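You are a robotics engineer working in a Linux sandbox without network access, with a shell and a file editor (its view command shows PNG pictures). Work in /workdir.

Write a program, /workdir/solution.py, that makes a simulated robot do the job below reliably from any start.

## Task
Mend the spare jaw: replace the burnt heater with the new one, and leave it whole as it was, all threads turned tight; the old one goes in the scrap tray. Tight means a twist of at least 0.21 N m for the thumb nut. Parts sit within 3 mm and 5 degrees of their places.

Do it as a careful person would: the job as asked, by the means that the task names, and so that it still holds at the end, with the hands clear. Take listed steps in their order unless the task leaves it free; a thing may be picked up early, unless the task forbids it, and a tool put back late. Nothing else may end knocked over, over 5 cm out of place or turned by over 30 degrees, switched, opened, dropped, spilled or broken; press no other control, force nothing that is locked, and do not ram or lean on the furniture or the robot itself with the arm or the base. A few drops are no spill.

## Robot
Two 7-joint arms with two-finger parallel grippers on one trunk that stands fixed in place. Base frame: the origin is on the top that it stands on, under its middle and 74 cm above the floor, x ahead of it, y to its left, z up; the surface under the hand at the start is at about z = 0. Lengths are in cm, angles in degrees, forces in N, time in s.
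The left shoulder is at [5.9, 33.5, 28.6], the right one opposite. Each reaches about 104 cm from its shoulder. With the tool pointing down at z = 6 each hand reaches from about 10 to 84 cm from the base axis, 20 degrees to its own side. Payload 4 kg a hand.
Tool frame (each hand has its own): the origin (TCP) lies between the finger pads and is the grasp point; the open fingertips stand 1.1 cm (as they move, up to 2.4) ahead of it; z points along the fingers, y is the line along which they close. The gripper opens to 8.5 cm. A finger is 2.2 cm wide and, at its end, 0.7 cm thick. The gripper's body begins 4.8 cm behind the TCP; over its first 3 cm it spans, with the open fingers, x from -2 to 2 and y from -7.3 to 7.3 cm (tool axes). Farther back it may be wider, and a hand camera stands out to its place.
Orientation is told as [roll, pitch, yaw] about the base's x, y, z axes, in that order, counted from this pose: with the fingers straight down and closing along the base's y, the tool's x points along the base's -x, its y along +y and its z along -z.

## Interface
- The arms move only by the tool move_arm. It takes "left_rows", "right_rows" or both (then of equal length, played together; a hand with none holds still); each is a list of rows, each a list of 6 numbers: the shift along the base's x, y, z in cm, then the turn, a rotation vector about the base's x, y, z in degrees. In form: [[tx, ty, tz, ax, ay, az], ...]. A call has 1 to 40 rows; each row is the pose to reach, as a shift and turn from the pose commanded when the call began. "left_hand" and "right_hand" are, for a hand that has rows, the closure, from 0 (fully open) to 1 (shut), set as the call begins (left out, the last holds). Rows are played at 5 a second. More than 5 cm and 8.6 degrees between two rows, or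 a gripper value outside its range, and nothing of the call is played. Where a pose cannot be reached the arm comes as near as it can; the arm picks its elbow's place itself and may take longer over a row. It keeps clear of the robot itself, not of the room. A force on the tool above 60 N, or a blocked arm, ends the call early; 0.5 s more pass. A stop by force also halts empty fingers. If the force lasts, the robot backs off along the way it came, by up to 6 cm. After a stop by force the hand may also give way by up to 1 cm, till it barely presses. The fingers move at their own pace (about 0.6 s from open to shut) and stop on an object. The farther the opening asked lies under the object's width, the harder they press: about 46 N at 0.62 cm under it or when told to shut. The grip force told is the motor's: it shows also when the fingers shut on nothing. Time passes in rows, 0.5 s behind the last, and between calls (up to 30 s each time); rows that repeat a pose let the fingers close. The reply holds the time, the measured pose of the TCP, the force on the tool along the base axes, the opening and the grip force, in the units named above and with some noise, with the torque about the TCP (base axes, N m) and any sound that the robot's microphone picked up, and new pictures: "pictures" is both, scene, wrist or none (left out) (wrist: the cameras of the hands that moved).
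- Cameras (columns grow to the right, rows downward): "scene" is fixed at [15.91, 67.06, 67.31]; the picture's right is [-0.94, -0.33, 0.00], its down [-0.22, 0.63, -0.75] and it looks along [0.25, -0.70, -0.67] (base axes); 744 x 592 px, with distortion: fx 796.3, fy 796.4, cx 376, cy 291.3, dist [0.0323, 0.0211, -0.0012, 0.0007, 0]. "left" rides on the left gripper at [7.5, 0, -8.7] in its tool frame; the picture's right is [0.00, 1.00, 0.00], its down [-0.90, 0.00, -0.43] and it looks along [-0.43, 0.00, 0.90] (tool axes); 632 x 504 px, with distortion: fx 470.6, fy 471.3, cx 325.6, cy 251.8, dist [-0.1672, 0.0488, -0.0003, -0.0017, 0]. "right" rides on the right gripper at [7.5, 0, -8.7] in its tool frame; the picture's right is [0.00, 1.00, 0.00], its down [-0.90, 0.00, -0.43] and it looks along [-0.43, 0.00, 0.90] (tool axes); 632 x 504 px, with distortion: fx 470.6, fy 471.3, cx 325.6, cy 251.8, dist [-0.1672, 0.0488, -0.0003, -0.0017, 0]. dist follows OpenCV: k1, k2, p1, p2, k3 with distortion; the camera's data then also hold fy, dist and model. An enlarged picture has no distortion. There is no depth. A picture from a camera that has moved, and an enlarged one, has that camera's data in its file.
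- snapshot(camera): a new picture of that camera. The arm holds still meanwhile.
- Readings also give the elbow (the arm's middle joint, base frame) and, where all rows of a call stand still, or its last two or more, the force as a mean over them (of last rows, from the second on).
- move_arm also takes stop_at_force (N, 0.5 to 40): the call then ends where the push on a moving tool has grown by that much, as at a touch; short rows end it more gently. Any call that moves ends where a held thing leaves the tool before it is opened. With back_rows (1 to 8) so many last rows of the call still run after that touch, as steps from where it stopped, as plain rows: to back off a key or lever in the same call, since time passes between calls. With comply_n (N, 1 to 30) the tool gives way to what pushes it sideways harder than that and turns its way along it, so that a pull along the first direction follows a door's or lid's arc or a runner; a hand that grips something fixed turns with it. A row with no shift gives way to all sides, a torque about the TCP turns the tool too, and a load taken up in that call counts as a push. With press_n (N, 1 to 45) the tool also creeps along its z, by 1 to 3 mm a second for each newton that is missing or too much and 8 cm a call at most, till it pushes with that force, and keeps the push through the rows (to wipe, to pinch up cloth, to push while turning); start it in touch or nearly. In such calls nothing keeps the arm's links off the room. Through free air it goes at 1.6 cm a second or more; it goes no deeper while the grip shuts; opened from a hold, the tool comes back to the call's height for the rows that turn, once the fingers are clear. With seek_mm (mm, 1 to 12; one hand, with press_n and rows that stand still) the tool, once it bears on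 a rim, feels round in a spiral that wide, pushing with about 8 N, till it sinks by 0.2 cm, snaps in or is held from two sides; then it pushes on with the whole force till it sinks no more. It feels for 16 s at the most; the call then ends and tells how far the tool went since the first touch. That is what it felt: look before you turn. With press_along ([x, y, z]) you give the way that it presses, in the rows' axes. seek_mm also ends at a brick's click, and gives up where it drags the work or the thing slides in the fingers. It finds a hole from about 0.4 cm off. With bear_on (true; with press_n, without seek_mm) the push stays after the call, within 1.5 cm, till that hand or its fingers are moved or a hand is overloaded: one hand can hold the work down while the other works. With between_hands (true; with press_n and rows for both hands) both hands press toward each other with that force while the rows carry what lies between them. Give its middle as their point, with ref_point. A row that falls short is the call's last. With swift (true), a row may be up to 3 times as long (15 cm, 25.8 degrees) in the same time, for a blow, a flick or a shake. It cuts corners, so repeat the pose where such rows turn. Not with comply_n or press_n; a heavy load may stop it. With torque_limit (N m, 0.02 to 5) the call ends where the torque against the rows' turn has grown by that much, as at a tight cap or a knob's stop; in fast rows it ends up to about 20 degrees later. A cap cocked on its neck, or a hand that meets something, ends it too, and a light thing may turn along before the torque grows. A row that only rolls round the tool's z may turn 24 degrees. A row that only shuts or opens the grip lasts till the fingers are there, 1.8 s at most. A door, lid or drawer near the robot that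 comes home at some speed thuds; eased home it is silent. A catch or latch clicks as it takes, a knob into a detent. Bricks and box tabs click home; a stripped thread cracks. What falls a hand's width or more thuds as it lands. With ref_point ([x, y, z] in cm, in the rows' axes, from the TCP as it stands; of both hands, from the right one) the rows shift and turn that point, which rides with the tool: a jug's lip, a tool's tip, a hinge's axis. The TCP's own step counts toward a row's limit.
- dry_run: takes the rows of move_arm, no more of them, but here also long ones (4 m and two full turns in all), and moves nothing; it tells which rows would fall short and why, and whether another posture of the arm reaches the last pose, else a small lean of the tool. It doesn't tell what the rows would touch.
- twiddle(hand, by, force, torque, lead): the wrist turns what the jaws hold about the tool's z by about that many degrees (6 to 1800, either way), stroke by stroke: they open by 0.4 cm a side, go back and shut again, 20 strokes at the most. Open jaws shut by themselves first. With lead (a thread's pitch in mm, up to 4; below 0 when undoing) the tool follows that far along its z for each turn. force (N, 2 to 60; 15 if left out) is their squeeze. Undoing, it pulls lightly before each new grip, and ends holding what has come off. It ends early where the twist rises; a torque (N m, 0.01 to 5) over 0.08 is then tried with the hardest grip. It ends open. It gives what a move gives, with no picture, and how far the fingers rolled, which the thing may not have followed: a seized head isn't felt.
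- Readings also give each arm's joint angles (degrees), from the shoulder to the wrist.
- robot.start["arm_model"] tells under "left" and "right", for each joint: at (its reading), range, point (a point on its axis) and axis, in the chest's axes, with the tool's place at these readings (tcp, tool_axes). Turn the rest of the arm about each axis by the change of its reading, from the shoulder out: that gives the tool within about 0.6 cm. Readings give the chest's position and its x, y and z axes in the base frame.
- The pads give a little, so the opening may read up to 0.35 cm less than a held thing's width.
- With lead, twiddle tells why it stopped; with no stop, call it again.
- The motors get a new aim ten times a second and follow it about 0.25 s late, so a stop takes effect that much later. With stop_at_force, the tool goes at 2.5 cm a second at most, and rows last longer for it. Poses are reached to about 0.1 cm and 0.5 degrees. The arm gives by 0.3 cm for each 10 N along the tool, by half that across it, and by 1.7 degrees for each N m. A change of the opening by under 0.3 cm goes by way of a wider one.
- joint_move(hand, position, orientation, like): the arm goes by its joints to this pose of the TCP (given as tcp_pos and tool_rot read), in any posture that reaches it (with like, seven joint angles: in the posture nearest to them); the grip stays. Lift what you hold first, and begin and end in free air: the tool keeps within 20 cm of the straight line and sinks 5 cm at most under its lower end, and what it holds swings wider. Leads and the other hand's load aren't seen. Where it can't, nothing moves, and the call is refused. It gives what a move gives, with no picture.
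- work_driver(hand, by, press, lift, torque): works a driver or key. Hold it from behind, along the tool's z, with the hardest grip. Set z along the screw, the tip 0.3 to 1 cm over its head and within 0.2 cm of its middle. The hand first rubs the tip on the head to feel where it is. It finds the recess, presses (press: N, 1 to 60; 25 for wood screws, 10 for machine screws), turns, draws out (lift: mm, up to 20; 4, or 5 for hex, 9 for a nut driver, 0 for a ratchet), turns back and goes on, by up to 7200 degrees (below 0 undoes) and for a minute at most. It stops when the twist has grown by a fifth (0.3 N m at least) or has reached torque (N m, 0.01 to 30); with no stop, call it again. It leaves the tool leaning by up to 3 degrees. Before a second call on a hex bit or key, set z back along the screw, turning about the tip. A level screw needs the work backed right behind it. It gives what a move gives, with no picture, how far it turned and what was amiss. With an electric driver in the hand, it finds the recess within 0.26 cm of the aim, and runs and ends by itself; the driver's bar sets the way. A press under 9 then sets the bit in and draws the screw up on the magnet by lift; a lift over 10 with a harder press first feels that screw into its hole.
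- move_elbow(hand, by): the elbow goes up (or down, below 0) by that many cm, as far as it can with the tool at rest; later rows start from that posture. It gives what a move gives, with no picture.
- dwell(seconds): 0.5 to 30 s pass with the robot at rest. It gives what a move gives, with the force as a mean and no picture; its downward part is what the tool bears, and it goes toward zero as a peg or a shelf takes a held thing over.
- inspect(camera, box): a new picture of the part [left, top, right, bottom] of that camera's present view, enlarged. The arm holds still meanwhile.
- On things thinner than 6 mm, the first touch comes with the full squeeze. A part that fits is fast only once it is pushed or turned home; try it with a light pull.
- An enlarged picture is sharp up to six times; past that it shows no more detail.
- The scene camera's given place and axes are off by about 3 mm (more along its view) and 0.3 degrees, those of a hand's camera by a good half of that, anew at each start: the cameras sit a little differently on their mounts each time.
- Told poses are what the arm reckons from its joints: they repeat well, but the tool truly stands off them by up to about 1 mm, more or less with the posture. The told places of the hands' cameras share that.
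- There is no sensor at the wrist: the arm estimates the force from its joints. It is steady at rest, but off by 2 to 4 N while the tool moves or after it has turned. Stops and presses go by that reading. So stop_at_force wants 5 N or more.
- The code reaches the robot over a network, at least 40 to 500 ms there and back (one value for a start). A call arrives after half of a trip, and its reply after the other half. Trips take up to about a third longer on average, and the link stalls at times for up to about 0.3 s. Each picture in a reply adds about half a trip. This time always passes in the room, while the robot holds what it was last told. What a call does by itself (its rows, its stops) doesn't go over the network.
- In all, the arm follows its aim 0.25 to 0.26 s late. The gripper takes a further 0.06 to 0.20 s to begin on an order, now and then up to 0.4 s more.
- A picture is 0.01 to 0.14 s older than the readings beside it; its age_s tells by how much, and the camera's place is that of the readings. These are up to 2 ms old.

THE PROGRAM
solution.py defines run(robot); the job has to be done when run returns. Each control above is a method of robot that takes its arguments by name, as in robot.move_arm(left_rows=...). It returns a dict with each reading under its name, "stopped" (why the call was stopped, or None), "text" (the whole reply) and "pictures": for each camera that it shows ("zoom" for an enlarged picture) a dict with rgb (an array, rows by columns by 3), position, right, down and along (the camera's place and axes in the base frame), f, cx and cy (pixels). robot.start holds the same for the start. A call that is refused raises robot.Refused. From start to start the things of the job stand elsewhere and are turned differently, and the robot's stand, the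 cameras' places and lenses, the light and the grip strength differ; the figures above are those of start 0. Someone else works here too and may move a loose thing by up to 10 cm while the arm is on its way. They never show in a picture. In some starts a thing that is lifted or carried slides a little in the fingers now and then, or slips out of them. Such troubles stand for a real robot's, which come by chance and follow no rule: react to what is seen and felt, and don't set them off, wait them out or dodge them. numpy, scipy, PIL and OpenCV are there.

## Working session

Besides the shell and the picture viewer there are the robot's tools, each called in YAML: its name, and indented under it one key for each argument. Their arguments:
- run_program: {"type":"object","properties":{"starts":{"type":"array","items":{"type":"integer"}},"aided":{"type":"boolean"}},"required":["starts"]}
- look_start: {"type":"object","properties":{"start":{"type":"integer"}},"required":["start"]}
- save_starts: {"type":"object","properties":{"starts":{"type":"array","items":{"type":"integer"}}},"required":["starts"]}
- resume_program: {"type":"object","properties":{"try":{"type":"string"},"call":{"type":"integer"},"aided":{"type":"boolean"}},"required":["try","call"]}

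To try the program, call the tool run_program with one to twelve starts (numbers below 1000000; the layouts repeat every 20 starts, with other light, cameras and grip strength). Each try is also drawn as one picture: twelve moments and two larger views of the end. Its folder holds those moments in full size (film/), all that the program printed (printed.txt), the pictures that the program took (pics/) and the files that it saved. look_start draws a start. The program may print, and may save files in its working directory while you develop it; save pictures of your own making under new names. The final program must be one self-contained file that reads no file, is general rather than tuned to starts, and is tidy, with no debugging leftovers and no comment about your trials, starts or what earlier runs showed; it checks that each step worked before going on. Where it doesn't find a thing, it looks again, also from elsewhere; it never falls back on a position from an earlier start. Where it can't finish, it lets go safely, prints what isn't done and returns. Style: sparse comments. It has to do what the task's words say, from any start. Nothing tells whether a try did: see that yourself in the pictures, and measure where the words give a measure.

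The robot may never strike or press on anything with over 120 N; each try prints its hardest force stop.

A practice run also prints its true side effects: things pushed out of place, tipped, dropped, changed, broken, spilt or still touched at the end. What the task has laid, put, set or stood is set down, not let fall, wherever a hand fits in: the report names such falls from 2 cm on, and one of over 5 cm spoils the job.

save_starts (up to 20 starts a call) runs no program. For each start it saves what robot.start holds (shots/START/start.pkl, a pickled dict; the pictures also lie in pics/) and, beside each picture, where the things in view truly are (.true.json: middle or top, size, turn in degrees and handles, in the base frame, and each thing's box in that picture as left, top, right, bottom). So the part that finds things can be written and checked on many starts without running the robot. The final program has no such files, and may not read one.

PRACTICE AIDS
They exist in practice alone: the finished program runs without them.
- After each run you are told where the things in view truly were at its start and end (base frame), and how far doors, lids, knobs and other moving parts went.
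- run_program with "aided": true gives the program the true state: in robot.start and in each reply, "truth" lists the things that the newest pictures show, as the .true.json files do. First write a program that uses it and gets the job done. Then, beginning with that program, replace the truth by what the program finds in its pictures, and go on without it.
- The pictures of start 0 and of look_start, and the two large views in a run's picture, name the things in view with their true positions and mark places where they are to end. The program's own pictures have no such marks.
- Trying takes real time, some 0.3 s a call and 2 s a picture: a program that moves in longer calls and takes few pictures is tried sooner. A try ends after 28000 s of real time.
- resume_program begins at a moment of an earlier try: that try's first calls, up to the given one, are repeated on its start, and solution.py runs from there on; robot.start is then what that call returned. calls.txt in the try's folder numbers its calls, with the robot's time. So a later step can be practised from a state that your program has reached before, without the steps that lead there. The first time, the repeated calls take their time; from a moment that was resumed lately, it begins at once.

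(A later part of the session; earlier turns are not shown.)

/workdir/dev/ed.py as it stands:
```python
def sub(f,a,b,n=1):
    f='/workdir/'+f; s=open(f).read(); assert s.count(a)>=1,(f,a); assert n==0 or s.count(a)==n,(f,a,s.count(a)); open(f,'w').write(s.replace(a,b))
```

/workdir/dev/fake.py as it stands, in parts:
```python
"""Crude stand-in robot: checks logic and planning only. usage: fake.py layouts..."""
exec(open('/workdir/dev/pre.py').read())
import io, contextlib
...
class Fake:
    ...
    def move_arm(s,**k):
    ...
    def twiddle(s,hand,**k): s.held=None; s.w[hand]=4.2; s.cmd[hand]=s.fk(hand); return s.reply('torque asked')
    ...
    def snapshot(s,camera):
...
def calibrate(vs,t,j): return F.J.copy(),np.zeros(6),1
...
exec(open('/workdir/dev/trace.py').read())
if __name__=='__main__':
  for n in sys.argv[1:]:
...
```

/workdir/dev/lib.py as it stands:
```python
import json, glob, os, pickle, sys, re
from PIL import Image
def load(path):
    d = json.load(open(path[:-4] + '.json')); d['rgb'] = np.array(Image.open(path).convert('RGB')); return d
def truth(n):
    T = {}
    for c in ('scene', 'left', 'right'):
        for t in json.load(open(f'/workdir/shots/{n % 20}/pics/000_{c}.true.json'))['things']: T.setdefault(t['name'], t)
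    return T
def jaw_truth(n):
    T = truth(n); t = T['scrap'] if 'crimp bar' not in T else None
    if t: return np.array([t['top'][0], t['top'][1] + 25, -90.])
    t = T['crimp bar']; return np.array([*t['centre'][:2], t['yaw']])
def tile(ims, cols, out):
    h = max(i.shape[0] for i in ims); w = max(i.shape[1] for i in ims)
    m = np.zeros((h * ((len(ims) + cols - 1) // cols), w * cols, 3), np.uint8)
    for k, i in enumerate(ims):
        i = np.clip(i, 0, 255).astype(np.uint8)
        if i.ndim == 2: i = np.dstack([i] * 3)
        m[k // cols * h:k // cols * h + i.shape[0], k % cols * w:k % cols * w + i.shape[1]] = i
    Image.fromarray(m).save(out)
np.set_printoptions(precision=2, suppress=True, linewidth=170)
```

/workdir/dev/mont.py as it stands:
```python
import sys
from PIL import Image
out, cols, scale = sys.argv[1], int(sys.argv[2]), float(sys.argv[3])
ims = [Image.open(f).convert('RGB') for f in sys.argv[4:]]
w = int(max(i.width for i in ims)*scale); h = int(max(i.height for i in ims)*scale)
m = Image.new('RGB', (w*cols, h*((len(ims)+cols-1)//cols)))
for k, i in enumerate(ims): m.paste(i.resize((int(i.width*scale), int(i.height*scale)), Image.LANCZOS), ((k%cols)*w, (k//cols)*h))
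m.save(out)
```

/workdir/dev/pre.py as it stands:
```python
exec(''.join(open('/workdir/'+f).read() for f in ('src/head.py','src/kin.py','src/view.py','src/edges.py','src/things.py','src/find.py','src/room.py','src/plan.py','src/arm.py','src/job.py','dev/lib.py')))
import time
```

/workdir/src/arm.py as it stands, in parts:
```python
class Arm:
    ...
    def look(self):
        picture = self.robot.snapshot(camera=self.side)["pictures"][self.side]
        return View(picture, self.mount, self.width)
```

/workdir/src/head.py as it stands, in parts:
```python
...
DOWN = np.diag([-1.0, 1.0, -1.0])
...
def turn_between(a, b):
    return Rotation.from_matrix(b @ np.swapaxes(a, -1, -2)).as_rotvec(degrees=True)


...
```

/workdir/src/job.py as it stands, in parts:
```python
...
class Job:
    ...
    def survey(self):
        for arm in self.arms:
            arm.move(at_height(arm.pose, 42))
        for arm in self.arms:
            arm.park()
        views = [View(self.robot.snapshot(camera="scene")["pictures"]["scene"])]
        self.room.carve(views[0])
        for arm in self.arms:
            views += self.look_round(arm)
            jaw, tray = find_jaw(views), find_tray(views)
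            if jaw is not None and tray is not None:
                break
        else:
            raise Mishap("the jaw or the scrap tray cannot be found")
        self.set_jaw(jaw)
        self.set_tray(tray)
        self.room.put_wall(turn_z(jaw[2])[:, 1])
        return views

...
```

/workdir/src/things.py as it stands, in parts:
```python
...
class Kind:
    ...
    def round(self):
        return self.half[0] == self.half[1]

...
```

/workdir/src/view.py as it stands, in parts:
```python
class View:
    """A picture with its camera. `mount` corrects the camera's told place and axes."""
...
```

```bash
cd /workdir && for n in 409 317 300; do grep -B14 '= calibrate' runs/014_start$n/log.txt | grep '^#.* mo ' | sed -E 's/ F .* w / w /' | cut -c1-150; done; ls runs/014_start409/pics | head -24 | tr '\n' ' '; cat runs/014_start409/pics/$(ls runs/014_start409/pics | grep json | sed -n 9p); grep -n "open" dev/e8.py | head
```

```text
#29 t64 mo r 12 {'t_hand': 0.0} [31.72, 3.56, 20.04] [0.2, -0.1, -97.6] w 8.51 j [34, 28, -30, 95, 16, 62, 13] 
#32 t68 mo r 11 {'t_hand': 0.0} [24.17, 1.5, 29.42] [0.2, -0.3, -12.6] w 8.51 j [21, 20, -57, 94, 18, 75, 87] 
#29 t63 mo l 12 {'t_hand': 0.0} [23.79, -13.5, 20.06] [0.0, 0.0, 138.8] w 8.51 j [84, 32, 25, 86, -14, 66, -16] 
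#32 t66 mo l 11 {'t_hand': 0.0} [26.3, -6.03, 29.33] [0.1, 0.0, -136.1] w 8.51 j [96, 23, 50, 88, -18, 78, -89] 
#29 t65 mo r 12 {'t_hand': 0.0} [32.59, -1.55, 19.99] [-0.1, 0.0, -102.7] w 8.51 j [28, 24, -29, 101, 13, 58, 15] 
#32 t69 mo r 11 {'t_hand': 0.0} [24.85, -2.92, 29.35] [0.0, 0.2, -17.7] w 8.51 j [14, 14, -54, 99, 12, 73, 92] 
000_left.json 000_left.png 000_right.json 000_right.png 000_scene.json 000_scene.png 006_scene.json 006_scene.png 010_right.json 010_right.png 014_right.json 014_right.png 018_right.json 018_right.png 023_right.json 023_right.png 030_right.json 030_right.png 033_right.json 033_right.png 037_right.json 037_right.png 040_right.json 040_right.png {"position": [37.04, -11.26, 32.42], "right": [-0.8889, -0.4581, 0.0039], "down": [-0.4123, 0.8037, 0.4291], "along": [-0.1996, 0.3798, -0.9032], "f": 470.6, "cx": 325.6, "cy": 251.8, "fy": 471.3, "dist": [-0.1672, 0.0488, -0.0003, -0.0017, 0], "model": "radial", "age_s": 0.025}16:    import sys; sys.stdout = open("log.txt", "w", buffering=1)
```

```bash
cd /workdir && cat > dev/t_cal.py <<'E'
exec(open('/workdir/dev/pre.py').read())
def nominal():
    s=pickle.load(open('/workdir/shots/0/start.pkl','rb')); p=s['pictures']['right']; v=View(p)
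    R=Rotation.from_euler('xyz',s['right_tool_rot'],degrees=True).as_matrix()@DOWN
    return (v.told_position-s['right_tcp_pos'])@R, v.told_axes@R
CP,CA=nominal(); print(CP,CA)
def tool_of(v):
    R=v.told_axes.T@CA; return R, v.told_position-R@CP
def calviews(d):
    L=open(d+'/log.txt').read().split('\n'); k=[i for i,l in enumerate(L) if '= calibrate' in l][0]
    snaps=[i for i in range(k) if ' snap ' in L[i]][-4:]
    allsn=[i for i,l in enumerate(L) if ' snap ' in l]
    files=sorted(f for f in glob.glob(d+'/pics/*.png') if '/000' not in f)
    out=[]
    for i in snaps:
        v=View(load(files[allsn.index(i)]),None,8.51)
        m=[l for l in L[:i] if re.match(r'#\d+ t\d+ ',l)][-1]; a=re.findall(r'\[([-\d., ]+)\]',m)
        out.append((v,np.array(eval(a[0])),Rotation.from_euler('xyz',eval(a[1]),degrees=True).as_matrix()@DOWN))
    return out
if __name__=='__main__':
  for d in sorted(glob.glob('/workdir/runs/014_*')):
    n=int(d.split('start')[1]); C=calviews(d); J=jaw_truth(n)
    print(n,'mismatch',[(np.round(np.abs(tool_of(v)[1]-p).max(),2),np.round(np.abs(turn_between(tool_of(v)[0],R)).max(),2)) for v,p,R in C].__repr__().replace('np.float64',''))
    views=[c[0] for c in C]; j,m,q=calibrate(views,[tool_of(v) for v in views],J+[.1,.1,0]); print('    ',j-J,m,'%.2f'%q)
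E
OMP_NUM_THREADS=1 python dev/t_cal.py
```

```text
[ 7.46 -0.01 -8.7 ] [[-0.    1.    0.  ]
 [-0.9  -0.   -0.43]
 [-0.43 -0.    0.9 ]]
300 mismatch [((0.05), (0.04)), ((0.04), (0.08)), ((0.1), (0.15)), ((0.07), (0.08))]
     [ 0.04  0.06 -0.08] [ 0.32 -0.25 -0.23  0.05  0.04  0.14] 0.88
301 mismatch [((0.02), (0.07)), ((0.06), (0.06)), ((0.13), (0.12)), ((0.06), (0.13))]
     [ 0.03  0.06 -0.05] [-0.01 -0.19 -0.04 -0.04  0.02 -0.06] 0.93
302 mismatch [((0.12), (0.03)), ((0.18), (0.06)), ((0.2), (0.04)), ((0.18), (0.1))]
     [-0.01 -0.03 -0.09] [-0.01 -0.09  0.14 -0.15  0.06  0.04] 0.91
304 mismatch [((0.09), (0.06)), ((0.04), (0.15)), ((0.08), (0.07)), ((0.1), (0.08))]
     [ 0.02  0.04 -0.03] [-0.1   0.15  0.1   0.01 -0.02  0.17] 0.93
305 mismatch [((0.17), (0.14)), ((0.16), (0.15)), ((0.13), (0.1)), ((0.15), (0.05))]
     [ 0.06 -0.1   0.09] [ 0.1  -0.11  0.05 -0.16  0.13 -0.16] 0.92
311 mismatch [((0.15), (0.13)), ((0.11), (0.11)), ((0.03), (0.16)), ((0.1), (0.14))]
     [-0.06 -0.01 -0.18] [ 0.    0.09  0.04 -0.06 -0.03 -0.07] 0.93
313 mismatch [((0.15), (0.07)), ((0.13), (0.06)), ((0.13), (0.1)), ((0.13), (0.07))]
     [-0.02  0.04  0.02] [ 0.22 -0.03 -0.26  0.02 -0.11 -0.05] 0.93
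315 mismatch [((0.19), (0.14)), ((0.19), (0.07)), ((0.23), (0.13)), ((0.23), (0.18))]
     [ 0.   -0.17  0.11] [ 0.14 -0.08  0.31 -0.02 -0.04  0.16] 0.86
317 mismatch [((0.17), (0.08)), ((0.18), (0.09)), ((0.2), (0.07)), ((0.17), (0.08))]
     [0.03 0.02 0.06] [ 0.12  0.13 -0.12 -0.14 -0.03  0.  ] 0.90
318 mismatch [((0.16), (0.02)), ((0.17), (0.07)), ((0.17), (0.05)), ((0.17), (0.08))]
     [ 0.   -0.02 -0.06] [ 0.28  0.   -0.01  0.08 -0.04  0.01] 0.93
403 mismatch [((0.03), (0.16)), ((0.06), (0.05)), ((0.11), (0.08)), ((0.11), (0.09))]
     [0.02 0.16 0.1 ] [-0.05 -0.08  0.26 -0.04  0.04 -0.06] 0.91
409 mismatch [((0.02), (0.09)), ((0.03), (0.1)), ((0.1), (0.08)), ((0.08), (0.1))]
     [-0.07  0.04  0.02] [ 0.04 -0.07 -0.3   0.31 -0.11 -0.06] 0.92
```

```bash
cd /workdir && python - <<'E'
exec(open('/workdir/dev/ed.py').read())
sub('dev/t_cal.py',"""def nominal():
    s=pickle.load(open('/workdir/shots/0/start.pkl','rb')); p=s['pictures']['right']; v=View(p)
    R=Rotation.from_euler('xyz',s['right_tool_rot'],degrees=True).as_matrix()@DOWN
    return (v.told_position-s['right_tcp_pos'])@R, v.told_axes@R
CP,CA=nominal(); print(CP,CA)
def tool_of(v):
""","""def nominal(side,n=0):
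    s=pickle.load(open(f'/workdir/shots/{n}/start.pkl','rb')); p=s['pictures'][side]; v=View(p)
    R=Rotation.from_euler('xyz',s[side+'_tool_rot'],degrees=True).as_matrix()@DOWN
    return (v.told_position-s[side+'_tcp_pos'])@R, v.told_axes@R
NOM={s:nominal(s) for s in ('left','right')}
def tool_of(v):
    CP,CA=NOM[v.side]
""")
sub('dev/t_cal.py',"None,8.51)\n","None,8.51); v.side='left' if 'left' in files[allsn.index(i)] else 'right'\n")
sub('dev/t_cal.py',"if __name__=='__main__':\n","if __name__=='__main__':\n  for n in range(4): print(nominal('left',n)[0],nominal('right',n)[0])\n")
E
OMP_NUM_THREADS=1 python dev/t_cal.py
```

```text
[ 7.49  0.01 -8.9 ] [ 7.46 -0.01 -8.7 ]
[ 7.49  0.02 -8.85] [ 7.48 -0.02 -8.7 ]
[ 7.48 -0.03 -8.84] [ 7.49 -0.05 -8.71]
[ 7.52  0.02 -8.89] [ 7.47 -0.02 -8.71]
300 mismatch [((0.05), (0.04)), ((0.04), (0.08)), ((0.1), (0.15)), ((0.07), (0.08))]
     [ 0.04  0.06 -0.08] [ 0.32 -0.25 -0.23  0.05  0.04  0.14] 0.88
301 mismatch [((0.02), (0.07)), ((0.06), (0.06)), ((0.13), (0.12)), ((0.06), (0.13))]
     [ 0.03  0.06 -0.05] [-0.01 -0.19 -0.04 -0.04  0.02 -0.06] 0.93
302 mismatch [((0.07), (0.04)), ((0.03), (0.09)), ((0.05), (0.06)), ((0.04), (0.03))]
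     [ 0.01  0.01 -0.  ] [-0.05 -0.17  0.32 -0.02 -0.02  0.12] 0.92
304 mismatch [((0.09), (0.06)), ((0.04), (0.15)), ((0.08), (0.07)), ((0.1), (0.08))]
     [ 0.02  0.04 -0.03] [-0.1   0.15  0.1   0.01 -0.02  0.17] 0.93
305 mismatch [((0.03), (0.21)), ((0.05), (0.12)), ((0.06), (0.15)), ((0.07), (0.11))]
     [ 0.07 -0.06  0.2 ] [ 0.06 -0.19  0.23 -0.05  0.05 -0.08] 0.92
311 mismatch [((0.15), (0.13)), ((0.11), (0.11)), ((0.03), (0.16)), ((0.1), (0.14))]
     [-0.06 -0.01 -0.18] [ 0.    0.09  0.04 -0.06 -0.03 -0.07] 0.93
313 mismatch [((0.05), (0.11)), ((0.06), (0.1)), ((0.06), (0.12)), ((0.07), (0.06))]
     [-0.01  0.04  0.1 ] [ 0.18 -0.11 -0.09  0.13 -0.17  0.03] 0.92
315 mismatch [((0.05), (0.22)), ((0.06), (0.08)), ((0.06), (0.09)), ((0.03), (0.22))]
     [ 0.01 -0.11  0.18] [ 0.1  -0.16  0.5   0.12 -0.12  0.23] 0.93
317 mismatch [((0.05), (0.06)), ((0.05), (0.1)), ((0.02), (0.06)), ((0.02), (0.04))]
     [0.04 0.03 0.14] [ 0.09  0.06  0.06 -0.05 -0.07  0.09] 0.96
318 mismatch [((0.03), (0.07)), ((0.04), (0.07)), ((0.02), (0.08)), ((0.06), (0.09))]
     [0.01 0.01 0.01] [ 0.25 -0.08  0.16  0.2  -0.12  0.08] 0.95
403 mismatch [((0.03), (0.16)), ((0.06), (0.05)), ((0.11), (0.08)), ((0.11), (0.09))]
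     [0.02 0.16 0.1 ] [-0.05 -0.08  0.26 -0.04  0.04 -0.06] 0.91
409 mismatch [((0.02), (0.09)), ((0.03), (0.1)), ((0.1), (0.08)), ((0.08), (0.1))]
     [-0.07  0.04  0.02] [ 0.04 -0.07 -0.3   0.31 -0.11 -0.06] 0.92
```

```bash
cd /workdir && cat > dev/show.sh <<'E'
#!/bin/sh
# show.sh run from to [width]
sed -n "$2,$3p" /workdir/runs/$1/log.txt | sed -E "s/ j \[[^]]*\]//; s/ F \[[^]]*\] Mz [-0-9.]*//; s/stopped in row ([0-9]+) \((right|left) hand\): the force on.*/F-stop \1/" | cut -c1-${4:-210}
E
chmod +x dev/show.sh; grep -n "left the fingers\|no longer" runs/014_*/log.txt; k=$(grep -n "crimp bar: it left" runs/014_start301/log.txt | cut -d: -f1); dev/show.sh 014_start301 $((k-14)) $((k+50))
```

```text
runs/014_start300/log.txt:434:thumb nut: it is no longer in the fingers
runs/014_start301/log.txt:413:crimp bar: it left the fingers
runs/014_start315/log.txt:452:thumb nut: it left the fingers
#270 snap right 
  = part_candidates crimp bar [-0.99, 16.08] 12.00 -> ((0.92 -0.99 16.08 45.00) (0.36 2.01 4.48 120.00) (0.30 -12.19 19.88 95.00)) 
  = fit_part crimp bar (-0.99 16.08 45.00) -> ([-1.0, 16.08, 44.93] 0.96) 
  = sight crimp bar<on the bench [-1.0, 16.08, 224.93]> [-0.99, 16.08] 12.00 -> True 
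#271 t602 mo r 2  [-1.01, 16.12, 6.81] [-0.1, -0.1, -135.1] w 4.32 
#272 snap right 
  = part_candidates crimp bar [-1.0, 16.08] 12.00 -> ((0.92 -1.00 16.08 45.00)) 
  = fit_part crimp bar (-1.00 16.08 45.00) -> ([-0.98, 16.09, 44.93] 0.87) 
  = sight crimp bar<on the bench [-0.98, 16.09, 224.93]> [-1.0, 16.08] 12.00 -> True 
#273 t606 mo r 11 {'_force': 9} [-0.94, 16.05, 2.6] [-0.1, 0.0, -135.1] w 4.32 
#274 t608 mo r 1 {'t_hand': 1.0} [-0.95, 16.06, 2.64] [-0.2, 0.0, -135.1] w 3.01 
#275 t609 mo r 5  [-0.97, 16.03, 12.69] [-0.2, 0.0, -135.1] w 3.01 
  = plan [0.0] (.) 4.40 6.00 -> 1 
#277 t612 mo r 8  [24.29, 5.92, 12.58] [-0.2, -0.1, -93.7] w 0.0 !! stopped in row 8 (right hand): the held thing left the tool; the commanded pose is now the measured one
crimp bar: it left the fingers
#278 t614 mo r 1 {'t_hand': 0.86} [24.1, 6.06, 12.6] [-0.2, -0.1, -93.7] w 1.22 
>> pick crimp bar<lost [24.29, 5.92, 224.93]> on the jaw
>> find crimp bar<lost [24.29, 5.92, 224.93]>
  = plan (. .) -> 49 
#280 t617 mo r 6 {'t_hand': 0.0} [27.4, 9.44, 22.82] [0.2, 0.2, -133.4] w 8.51 
  = approach 49 8.60 -> Plan(right 2.4 None [[28.0, 9.0, 23.0, 226.0, 0.0], [28.0, 9.0, 23.0, 226.0, 0.0]]) 
#281 snap right TRUTH ('crimp ', [15.1, 9.1, 1.0], -123.0, 180) ('spacer', [7.2, 10.0, 0.8], -88.0, 0)
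  = part_candidates crimp bar [24.29, 5.92] 19.00 -> ((0.95 15.09 9.12 55.00) (0.54 23.29 9.12 90.00) (0.53 23.29 1.72 90.00) (0.53 36.69 4.72 75.00)) 
  = fit_part crimp bar (15.09 9.12 55.00) -> ([15.05, 9.14, 57.16] 0.94) 
  = sight crimp bar<on the bench [15.05, 9.14, 237.16]> [24.29, 5.92] 19.00 -> True (0.5s)
  = plan [0.0, 0.0] (.) 4.40 6.00 -> 5 
#283 t620 mo r 5 {'t_hand': 0.49} [14.89, 9.2, 12.52] [0.0, 0.1, -122.8] w 4.35 
  = approach 5 4.40 -> Plan(right 12.9 None [[15.0, 9.0, 13.0, 237.0, 0.0], [27.0, 5.0, 7.0, 270.0, 0.0]]) 
#284 snap right 
  = part_candidates crimp bar [15.05, 9.14] 12.00 -> ((0.86 15.25 9.14 55.00) (0.36 5.65 3.94 70.00) (0.33 23.05 2.14 90.00) (0.32 23.65 12.14 160.00)) 
  = fit_part crimp bar (15.25 9.14 55.00) -> ([15.13, 9.07, 57.15] 0.75) 
  = sight crimp bar<on the bench [15.13, 9.07, 237.15]> [15.05, 9.14] 12.00 -> True 
#285 t622 mo r 2  [14.99, 9.18, 6.82] [0.0, 0.0, -122.8] w 4.35 
#286 snap right 
  = part_candidates crimp bar [15.13, 9.07] 12.00 -> ((0.90 15.13 9.07 55.00) (0.36 22.93 6.87 90.00)) 
  = fit_part crimp bar (15.13 9.07 55.00) -> ([15.16, 9.15, 57.19] 0.54) 
  = sight crimp bar<on the bench [15.13, 9.07, 237.15]> [15.13, 9.07] 12.00 -> False 
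#287 t625 mo r 6  [15.01, 9.11, 12.54] [-0.1, 0.1, -122.8] w 4.35 
>> pick crimp bar<lost [15.13, 9.07, 237.15]> on the jaw
>> find crimp bar<lost [15.13, 9.07, 237.15]>
  = plan (. .) -> 47 
#289 t627 mo r 5 {'t_hand': 0.0} [19.61, 10.51, 22.85] [-0.3, 0.2, -162.9] w 8.51 
  = approach 47 8.60 -> Plan(right 1.9 None [[20.0, 10.0, 23.0, 197.0, 0.0], [20.0, 10.0, 23.0, 197.0, 0.0]]) 
#290 snap right 
  = part_candidates crimp bar [15.13, 9.07] 19.00 -> ((0.91 15.13 9.07 55.00) (0.49 23.13 1.67 90.00) (0.46 -1.07 3.07 15.00) (0.46 23.33 9.07 90.00)) 
  = fit_part crimp bar (15.13 9.07 55.00) -> ([15.13, 9.14, 57.16] 0.86) 
  = sight crimp bar<on the bench [15.13, 9.14, 237.16]> [15.13, 9.07] 19.00 -> True 
  = plan [0.0, 0.0] (.) 4.40 6.00 -> 5 
#292 t630 mo r 6 {'t_hand': 0.49} [15.11, 9.19, 12.58] [-0.1, -0.1, -122.7] w 4.42 
  = approach 5 4.40 -> Plan(right 13.3 None [[15.0, 9.0, 13.0, 237.0, 0.0], [27.0, 5.0, 7.0, 270.0, 0.0]]) 
#293 snap right 
  = part_candidates crimp bar [15.13, 9.14] 12.00 -> ((0.86 15.13 8.94 55.00) (0.35 5.73 3.94 70.00) (0.32 23.53 12.14 160.00) (0.31 22.93 2.14 95.00)) 
  = fit_part crimp bar (15.13 8.94 55.00) -> ([15.16, 9.15, 57.14] 0.70) 
  = sight crimp bar<on the bench [15.16, 9.15, 237.14]> [15.13, 9.14] 12.00 -> True 
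#294 t632 mo r 2  [15.09, 9.12, 6.78] [0.0, 0.1, -122.8] w 4.42 
#295 snap right 
  = part_candidates crimp bar [15.16, 9.15] 12.00 -> ((0.91 15.16 8.95 55.00) (0.36 22.96 6.95 90.00)) 
  = fit_part crimp bar (15.16 8.95 55.00) -> ([15.2, 9.12, 57.19] 0.46) 
  = sight crimp bar<on the bench [15.16, 9.15, 237.14]> [15.16, 9.15] 12.00 -> False 
#296 t635 mo r 6  [15.11, 9.12, 12.59] [0.0, 0.2, -122.8] w 4.42 
>> pick crimp bar<lost [15.16, 9.15, 237.14]> on the jaw
>> find crimp bar<lost [15.16, 9.15, 237.14]>
  = plan (. .) -> 47 
#298 t637 mo r 6 {'t_hand': 0.0} [19.71, 10.55, 22.84] [-0.3, 0.1, -162.9] w 8.48 
  = approach 47 8.60 -> Plan(right 1.9 None [[20.0, 11.0, 23.0, 197.0, 0.0], [20.0, 11.0, 23.0, 197.0, 0.0]]) 
```

```bash
cd /workdir && cat > dev/pic.py <<'E'
"""pic.py run callno... -> prints picture files of those snapshot calls"""
import sys,glob,re
d='/workdir/runs/'+sys.argv[1]; L=[int(re.match(r'#(\d+)',l)[1]) for l in open(d+'/log.txt') if re.match(r'#\d+ snap',l)]
files=sorted((f for f in glob.glob(d+'/pics/*.png') if '/000_' not in f),key=lambda f:int(f.split('/')[-1].split('_')[0]))
print(' '.join(files[L.index(int(a))] for a in sys.argv[2:]))
E
python dev/mont.py /tmp/m.png 2 1 $(python dev/pic.py 014_start301 272 281 284 286); k=452; dev/show.sh 014_start315 $((k-8)) $((k+12)); grep TRUTH runs/014_start315/log.txt | tail -5 | cut -c1-200; k=434;  dev/show.sh 014_start300 $((k-4)) $((k+10))
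```

```text
  = sight thumb nut<on the bench [5.0, -16.02, 180.21]> [5.02, -16.01] 12.00 -> True 
#278 t670 mo l 1  [5.01, -16.03, 6.75] [-0.1, -0.1, -179.9] w 4.12 
#279 t673 mo l 11 {'_force': 9} [4.97, -16.0, 2.53] [-0.2, -0.1, -179.9] w 4.12 
#280 t674 mo l 1  [4.99, -16.0, 2.59] [-0.1, -0.1, -179.9] w 4.12 
#281 t676 mo l 1 {'t_hand': 1.0} [4.99, -16.0, 2.57] [-0.1, -0.1, -179.4] w 2.88 
#282 t678 mo l 6  [5.03, -16.04, 12.59] [-0.1, -0.1, -179.4] w 2.88 
  = plan (.) 4.20 0.00 -> 8 
#284 t681 mo l 8  [20.02, -0.64, 12.55] [0.4, -0.1, -158.4] w 0.0 !! heard: thud | stopped in row 7 (left hand): the held thing left the tool; the commanded pose is now the measured one
thumb nut: it left the fingers
#285 t682 mo l 1 {'t_hand': 0.86} [19.92, -0.76, 12.53] [0.0, -0.3, -158.5] w 1.2 
>> pick thumb nut<lost [20.02, -0.64, 180.21]> on the jaw
>> find thumb nut<lost [20.02, -0.64, 180.21]>
  = plan (. .) -> 51 
#287 t684 mo l 1  [19.92, -0.76, 12.54] [0.0, -0.3, -158.5] w 1.2 
#288 t686 mo l 5 {'t_hand': 0.0} [24.48, -2.18, 22.9] [0.0, -0.1, 161.0] w 8.48 
  = approach 51 8.60 -> Plan(left 1.1 None [[25.0, -2.0, 23.0, 162.0, 0.0], [25.0, -2.0, 23.0, 162.0, 0.0]]) 
#289 snap left TRUTH ('thumb ', [5.3, -33.6, 0.8], -14.0, 180)
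  = part_candidates thumb nut [20.02, -0.64] 19.00 -> ((0.52 30.75 9.69 0.00) (0.51 23.15 -10.11 0.00) (0.51 23.05 9.69 0.00) (0.44 22.25 -18.21 0.00)) 
  = sight thumb nut<lost [20.02, -0.64, 180.21]> [20.02, -0.64] 19.00 -> False 
  = plan (. .) -> 55 
#291 t692 mo l 18 {'t_hand': 0.0} [15.53, -2.42, 22.81] [0.0, 0.1, 21.3] w 8.48 
#245 snap left TRUTH ('spacer', [26.4, 6.2, 10.6], -60.0, 0)
#251 snap left TRUTH ('spacer', [26.5, 6.1, 6.6], -60.0, 0)
#265 snap left TRUTH ('spacer', [26.5, -6.3, 10.6], -90.0, 1)
#271 snap left TRUTH ('spacer', [26.5, -6.3, 6.6], -90.0, 0)
#289 snap left TRUTH ('thumb ', [5.3, -33.6, 0.8], -14.0, 180)
#267 t608 mo r 1  [43.09, 10.05, 6.73] [0.0, 0.0, -120.2] w 4.11 
#268 t611 mo r 11 {'_force': 9} [43.05, 10.06, 2.56] [0.0, -0.1, -120.1] w 4.11 
#269 t612 mo r 1 {'t_hand': 1.0} [43.04, 10.05, 2.55] [0.0, -0.1, -120.1] w 2.88 
#270 t614 mo r 6  [43.09, 10.08, 12.67] [0.0, 0.0, -120.2] w 0.68 !! heard: thud
thumb nut: it is no longer in the fingers
>> pick thumb nut<lost [43.09, 10.08, 239.87]> on the jaw
>> find thumb nut<lost [43.09, 10.08, 239.87]>
  = plan (. .) -> 51 
#272 t616 mo r 3 {'t_hand': 0.0} [45.46, 14.12, 22.84] [-0.1, 0.3, -120.3] w 8.51 
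  = approach 51 8.60 -> Plan(right 2.7 None [[45.0, 14.0, 23.0, 240.0, 0.0], [45.0, 14.0, 23.0, 240.0, 0.0]]) 
#273 snap right TRUTH ('thumb ', [55.2, 20.5, 0.8], -38.0, 0)
  = part_candidates thumb nut [43.09, 10.08] 19.00 -> ((0.74 29.42 14.41 0.00) (0.51 56.32 12.81 0.00) (0.47 36.22 6.01 0.00) (0.42 28.62 5.71 0.00)) 
  = sight thumb nut<lost [43.09, 10.08, 239.87]> [43.09, 10.08] 19.00 -> False 
  = plan (. .) -> 44 
#275 t621 mo r 18 {'t_hand': 0.0} [42.79, 11.42, 23.31] [0.0, 14.9, 99.7] w 8.51 
```

View /tmp/m.png

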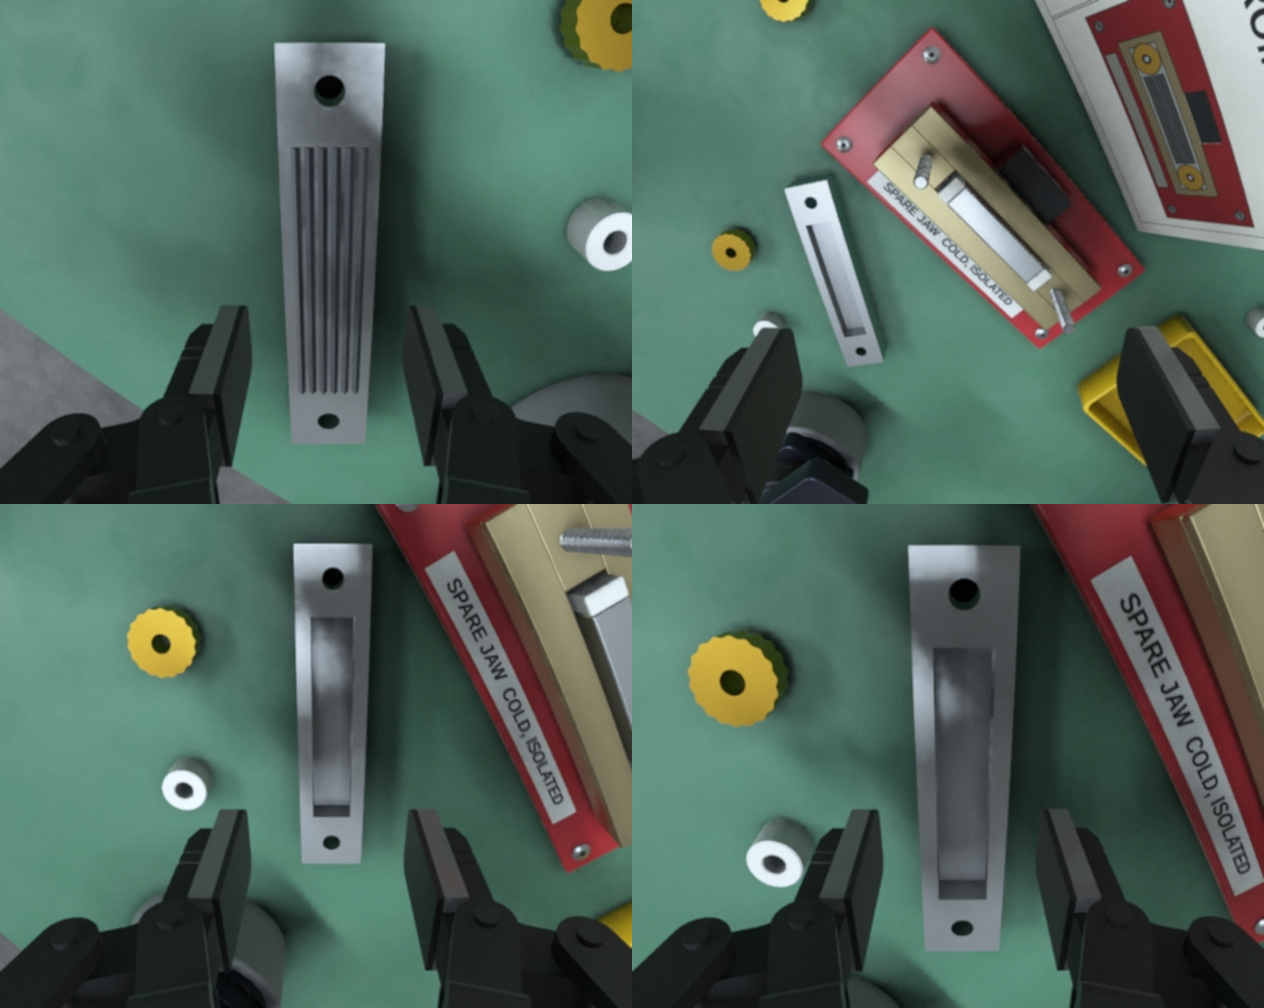

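```bash
cd /workdir && for n in 300 301 302 304 311 315 317 318 403 409; do echo "== $n"; grep -A1 -e '^>> set_down' -e '^>> fit' -A3 runs/014_start$n/log.txt | grep '= fit_held' | sed -E 's/  = fit_held (...)[a-z ]*\[[^]]*\] -> \(\[([^,]*), ([^,]*), ([^,]*), ([^,]*), [^]]*\] ([0-9.]*)\).*/\1:\2,\4,\5,q\6/' | tr '\n' ' '; echo; done; python dev/mont.py /tmp/m.png 2 1 $(python dev/pic.py 014_start315 289) runs/014_start315/pics/000_scene.png
```

```text
== 300
thu:-0.0,-0.02,0.01,q0.93 thu:-0.07,0.02,-0.08,q0.90 spa:0.06,-0.01,-0.18,q0.86 spa:0.19,-0.09,-0.98,q0.85 cri:-0.04,0.03,-0.4,q0.90 bur:0.19,-0.31,-1.7,q0.81 new:0.16,0.02,1.77,q0.82 cri:0.0,0.04,0.0,q0.86 spa:0.19,-0.14,-0.5,q0.90 spa:0.16,-0.1,-0.31,q0.83 thu:-0.04,-0.01,-0.7,q0.86 thu:0.0,-0.07,0.25,q0.86 thu:-0.01,0.01,0.0,q0.86 
== 301
thu:-0.05,0.01,0.39,q0.83 thu:0.12,-0.0,-0.14,q0.92 spa:0.05,0.04,-0.39,q0.74 spa:0.01,-0.05,0.49,q0.82 cri:0.02,-0.0,0.06,q0.79 bur:-0.15,0.17,1.73,q0.85 new:-0.03,0.21,2.61,q0.97 new:0.11,-0.08,0.08,q1.00 new:0.07,-0.24,-1.04,q0.89 
== 302
thu:-0.09,0.15,-0.25,q0.88 thu:-0.04,0.1,-0.43,q1.00 spa:-0.05,0.14,-0.5,q0.91 spa:0.0,0.09,-0.28,q0.88 cri:-0.07,-0.16,-1.64,q0.41 bur:-0.02,0.03,-1.41,q0.69 new:0.07,0.02,1.05,q0.94 cri:-0.03,0.15,-0.45,q0.83 spa:-0.04,0.12,-0.93,q0.86 spa:-0.02,0.08,-0.46,q0.90 thu:0.0,0.13,-0.1,q0.86 thu:-0.09,0.1,0.01,q0.91 
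== 304
thu:-0.1,-0.06,-0.28,q0.95 thu:-0.07,-0.08,-0.24,q0.93 spa:-0.13,0.06,-0.5,q0.90 spa:0.13,0.02,-1.0,q0.81 cri:-0.02,0.03,-0.33,q0.82 bur:-0.08,0.19,1.27,q0.94 new:-0.08,0.1,0.83,q0.91 cri:-0.06,0.18,-0.13,q0.88 spa:0.12,0.05,-1.2,q0.86 spa:0.03,0.11,-1.15,q0.87 thu:-0.07,0.04,0.02,q0.82 thu:-0.01,0.03,0.57,q0.92 
== 311
thu:-0.05,0.14,0.09,q0.90 thu:-0.07,0.03,0.12,q0.91 spa:0.06,-0.02,-0.24,q0.78 spa:-0.2,0.13,0.59,q0.91 cri:-0.01,0.01,-0.17,q0.85 bur:-0.11,0.13,1.79,q0.82 new:0.18,-0.19,-0.96,q0.87 cri:-0.03,0.02,0.11,q0.92 spa:0.02,-0.06,-0.12,q0.83 spa:0.07,-0.05,-0.06,q0.89 thu:-0.07,0.03,0.2,q0.91 thu:-0.03,-0.04,0.65,q0.89 
== 315
new:-0.05,-0.02,2.05,q0.80 thu:0.1,0.0,-0.08,q0.97 thu:-0.04,0.04,-0.0,q0.94 spa:0.0,0.15,-0.9,q0.77 spa:0.27,0.14,-1.5,q0.91 cri:0.05,0.09,-0.31,q0.93 bur:0.17,-0.05,-1.74,q0.83 new:-0.03,0.09,1.49,q0.72 cri:-0.04,0.09,-0.04,q0.82 spa:0.05,0.04,0.11,q0.93 spa:-0.08,0.01,0.37,q0.85 
== 317
new:0.11,-0.29,-0.88,q0.88 thu:0.04,0.08,0.12,q0.93 thu:-0.05,0.01,-0.02,q0.98 spa:0.01,0.04,-0.39,q0.95 spa:0.0,0.01,0.14,q0.92 cri:-0.09,0.11,-0.37,q0.86 bur:0.05,-0.12,-1.1,q0.78 new:0.03,-0.12,-1.43,q0.91 cri:0.03,0.05,-0.1,q0.93 spa:0.02,0.03,-0.62,q0.94 spa:0.05,0.03,-0.61,q0.93 thu:-0.01,0.05,0.25,q0.91 thu:0.04,0.01,0.56,q0.95 
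== 318
new:0.16,-0.1,-0.35,q0.85 thu:-0.02,-0.05,-0.46,q0.90 thu:-0.06,-0.02,-0.03,q0.88 spa:0.12,-0.01,-1.1,q0.90 spa:-0.03,-0.01,-0.34,q0.89 cri:-0.04,0.09,-0.07,q0.90 bur:0.08,-0.08,-1.64,q0.81 new:0.07,0.01,0.72,q0.76 cri:0.02,0.04,-0.14,q0.91 spa:0.01,-0.01,-0.43,q0.95 spa:-0.08,0.03,-0.31,q0.90 thu:0.02,0.03,0.09,q0.78 thu:0.04,0.02,0.21,q0.81 
== 403
thu:-0.14,-0.03,0.23,q0.87 thu:-0.01,-0.06,0.12,q0.97 spa:0.08,-0.05,0.41,q0.80 spa:0.13,-0.03,-0.07,q0.79 cri:0.02,-0.04,-0.12,q0.70 bur:-0.12,0.17,1.38,q0.71 new:0.09,-0.29,-1.41,q0.87 cri:0.01,0.02,-0.12,q0.82 spa:0.16,0.03,-0.35,q0.88 spa:-0.01,-0.05,0.27,q0.86 thu:-0.03,-0.05,0.23,q0.95 thu:-0.02,-0.01,0.31,q0.88 
== 409
thu:0.06,-0.07,0.67,q0.83 thu:-0.04,-0.03,0.07,q0.78 spa:0.23,-0.06,-0.5,q0.77 spa:0.02,0.02,-0.61,q0.73 cri:-0.05,0.05,-0.17,q0.77 bur:0.11,-0.22,-1.36,q0.72 new:-0.01,0.01,0.56,q0.86 cri:0.1,0.07,-0.17,q0.80 spa:0.14,-0.06,0.7,q0.74 spa:0.14,-0.07,0.11,q0.81 thu:-0.02,-0.03,-0.01,q0.85 thu:0.0,-0.01,0.43,q0.88 
```

View /tmp/m.png

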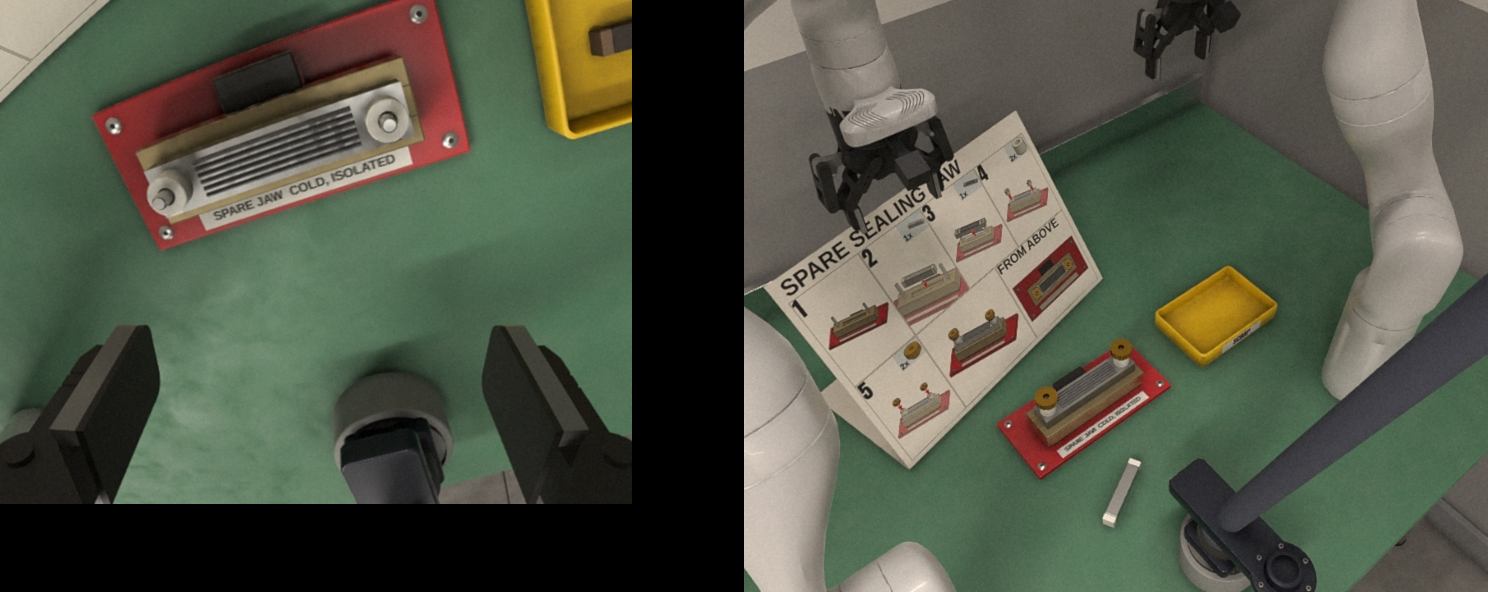

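```bash
cd /workdir
cat > solution.py <<'E'
import numpy as np
def run(robot):
    def truth():
        r = robot.snapshot(camera="right")
        return [(t['centre'], t['yaw'], t['tilt']) for t in r.get('truth', []) if t['name'].startswith('thumb')]
    def mv(rows, **k):
        r = robot.move_arm(right_rows=rows, **k)
        print('t%.1f' % r['time'], r['right_tcp_pos'], 'w', r['right_grip_width'], 'f', r['right_gripper_force'], r['stopped'], 'thud' in r['text'], truth())
        return r
    mv([[0] * 6], right_hand=1.0)
    for i in range(10):
        if mv([[0, 0, 1.0, 0, 0, 0]])['right_grip_width'] < 2: break
    robot.dwell(seconds=3); print(truth())
E
```

```text
(no output)
```

resume_program:
  try: "014_start300"
  call: 268
  aided: true

```text
start 300: the program ran to its end; ended at 627 s after 20 calls; force stops 0; side effects: none; picture: runs/015_start300/film.png
truly, at the start (base frame, cm): new heater middle [27.7, 23.2, 0.8], turned 152.0 degrees; crimp bar middle [31.5, -5.0, 5.0], turned -90.0 degrees; spacer sleeve middle [31.5, 1.2, 6.6], turned -90.0 degrees; spacer sleeve middle [31.5, -11.2, 6.6], turned -90.0 degrees; thumb nut middle [31.5, 1.2, 8.2], turned -90.0 degrees; thumb nut middle [31.5, -11.2, 8.2], turned -90.0 degrees; scrap top [31.5, -30.0, 0.5], turned -90.0 degrees; leaflet middle [60.8, -8.4, 13.3], turned -101.0 degrees; scrap tray middle [31.5, -30.0, 1.5], turned -90.0 degrees
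truly, at the end (base frame, cm): new heater middle [31.5, -5.0, 4.3], turned 90.0 degrees; crimp bar middle [31.5, -4.9, 5.0], turned -90.0 degrees; spacer sleeve middle [31.5, 1.3, 6.6], turned -120.0 degrees; spacer sleeve middle [31.6, -11.2, 6.6], turned -90.0 degrees; thumb nut middle [50.7, 18.2, 0.8], turned -93.0 degrees; thumb nut middle [28.9, 14.0, 0.8], turned 21.0 degrees; burnt heater middle [31.3, -29.8, 1.3], turned -90.0 degrees; scrap top [31.5, -30.0, 0.5], turned -90.0 degrees; leaflet middle [60.8, -8.4, 13.3], turned -101.0 degrees; scrap tray middle [31.5, -30.0, 1.5], turned -90.0 degrees
t612.4 [43.08, 10.05, 2.55] w 2.88 f 34.6 None False [([43.0, 10.0, 0.8], -9.0, 0), ([28.9, 14.0, 0.8], 21.0, 0)]
t613.7 [43.13, 9.99, 3.57] w 2.88 f 35.1 None False [([43.1, 10.0, 1.8], -9.0, 0), ([28.9, 14.0, 0.8], 21.0, 0)]
t615.0 [43.16, 10.07, 4.58] w 2.88 f 34.5 None False [([43.1, 10.0, 2.8], -9.0, 0), ([28.9, 14.0, 0.8], 21.0, 0)]
t616.3 [43.07, 9.99, 5.62] w 2.88 f 34.9 None False [([43.1, 10.0, 3.8], -9.0, 0), ([28.9, 14.0, 0.8], 21.0, 0)]
t617.6 [43.13, 10.07, 6.63] w 2.88 f 35.1 None False [([43.1, 10.1, 4.9], -8.0, 0), ([28.9, 14.0, 0.8], 21.0, 0)]
t618.9 [43.1, 10.01, 7.56] w 2.88 f 34.7 None False [([43.1, 10.0, 5.8], -8.0, 0), ([28.9, 14.0, 0.8], 21.0, 0)]
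t620.2 [43.05, 10.03, 8.56] w 2.88 f 34.4 None False [([43.1, 10.0, 6.8], -8.0, 0), ([28.9, 14.0, 0.8], 21.0, 0)]
t621.5 [43.1, 10.05, 9.59] w 2.79 f 0.0 None False [([49.2, 16.2, 1.6], -93.0, 156), ([28.9, 14.0, 0.8], 21.0, 0)]
t622.8 [43.07, 10.06, 9.55] w 0.0 f 18.8 stopped in row 1 (right hand): the held thing left the tool; the commanded pose is now the measured one False [([50.7, 18.2, 0.8], -93.0, 180), ([28.9, 14.0, 0.8], 21.0, 0)]
[([50.7, 18.2, 0.8], -93.0, 180), ([28.9, 14.0, 0.8], 21.0, 0)]
```

```bash
cd /workdir && cat > solution.py <<'E'
import numpy as np
def run(robot):
    def truth():
        r = robot.snapshot(camera="right")
        return [(t['centre'], t['yaw'], t['tilt']) for t in r.get('truth', []) if t['name'].startswith('thumb')][:1]
    def mv(rows, **k):
        r = robot.move_arm(right_rows=rows, **k)
        print('t%.1f' % r['time'], r['right_tcp_pos'], 'w', r['right_grip_width'], 'f', r['right_gripper_force'], bool(r['stopped']), 'thud' in r['text'], truth())
        return r
    mv([[0] * 6], right_hand=1 - 2.6 / 8.6)
    mv([[0, 0, z, 0, 0, 0] for z in (2, 4, 6, 8, 10)])
    for i in range(3): print(truth())
    robot.dwell(seconds=3); print(truth())
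E
```

```text
(no output)
```

resume_program:
  try: "014_start300"
  call: 268
  aided: true

```text
start 300: the program ran to its end; ended at 620 s after 9 calls; force stops 0; side effects: sj nut0 is still touched; picture: runs/016_start300/film.png
truly, at the start (base frame, cm): new heater middle [27.7, 23.2, 0.8], turned 152.0 degrees; crimp bar middle [31.5, -5.0, 5.0], turned -90.0 degrees; spacer sleeve middle [31.5, 1.2, 6.6], turned -90.0 degrees; spacer sleeve middle [31.5, -11.2, 6.6], turned -90.0 degrees; thumb nut middle [31.5, 1.2, 8.2], turned -90.0 degrees; thumb nut middle [31.5, -11.2, 8.2], turned -90.0 degrees; scrap top [31.5, -30.0, 0.5], turned -90.0 degrees; leaflet middle [60.8, -8.4, 13.3], turned -101.0 degrees; scrap tray middle [31.5, -30.0, 1.5], turned -90.0 degrees
truly, at the end (base frame, cm): crimp bar middle [31.5, -4.9, 5.0], turned -90.0 degrees; spacer sleeve middle [31.5, 1.3, 6.6], turned -120.0 degrees; spacer sleeve middle [31.6, -11.2, 6.6], turned -90.0 degrees; thumb nut middle [43.1, 10.0, 10.8], turned -9.0 degrees; thumb nut middle [28.9, 14.0, 0.8], turned 21.0 degrees; burnt heater middle [31.3, -29.8, 1.3], turned -90.0 degrees; scrap top [31.5, -30.0, 0.5], turned -90.0 degrees; leaflet middle [60.8, -8.4, 13.3], turned -101.0 degrees; scrap tray middle [31.5, -30.0, 1.5], turned -90.0 degrees
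t612.4 [43.08, 10.05, 2.55] w 2.88 f 9.4 False False [([43.0, 10.0, 0.8], -9.0, 0)]
t614.5 [43.14, 10.05, 12.64] w 2.88 f 9.9 False False [([43.1, 10.0, 10.9], -9.0, 0)]
[([43.1, 10.0, 10.8], -9.0, 0)]
[([43.1, 10.0, 10.8], -9.0, 0)]
[([43.1, 10.0, 10.8], -9.0, 0)]
[([43.1, 10.0, 10.8], -9.0, 0)]
```

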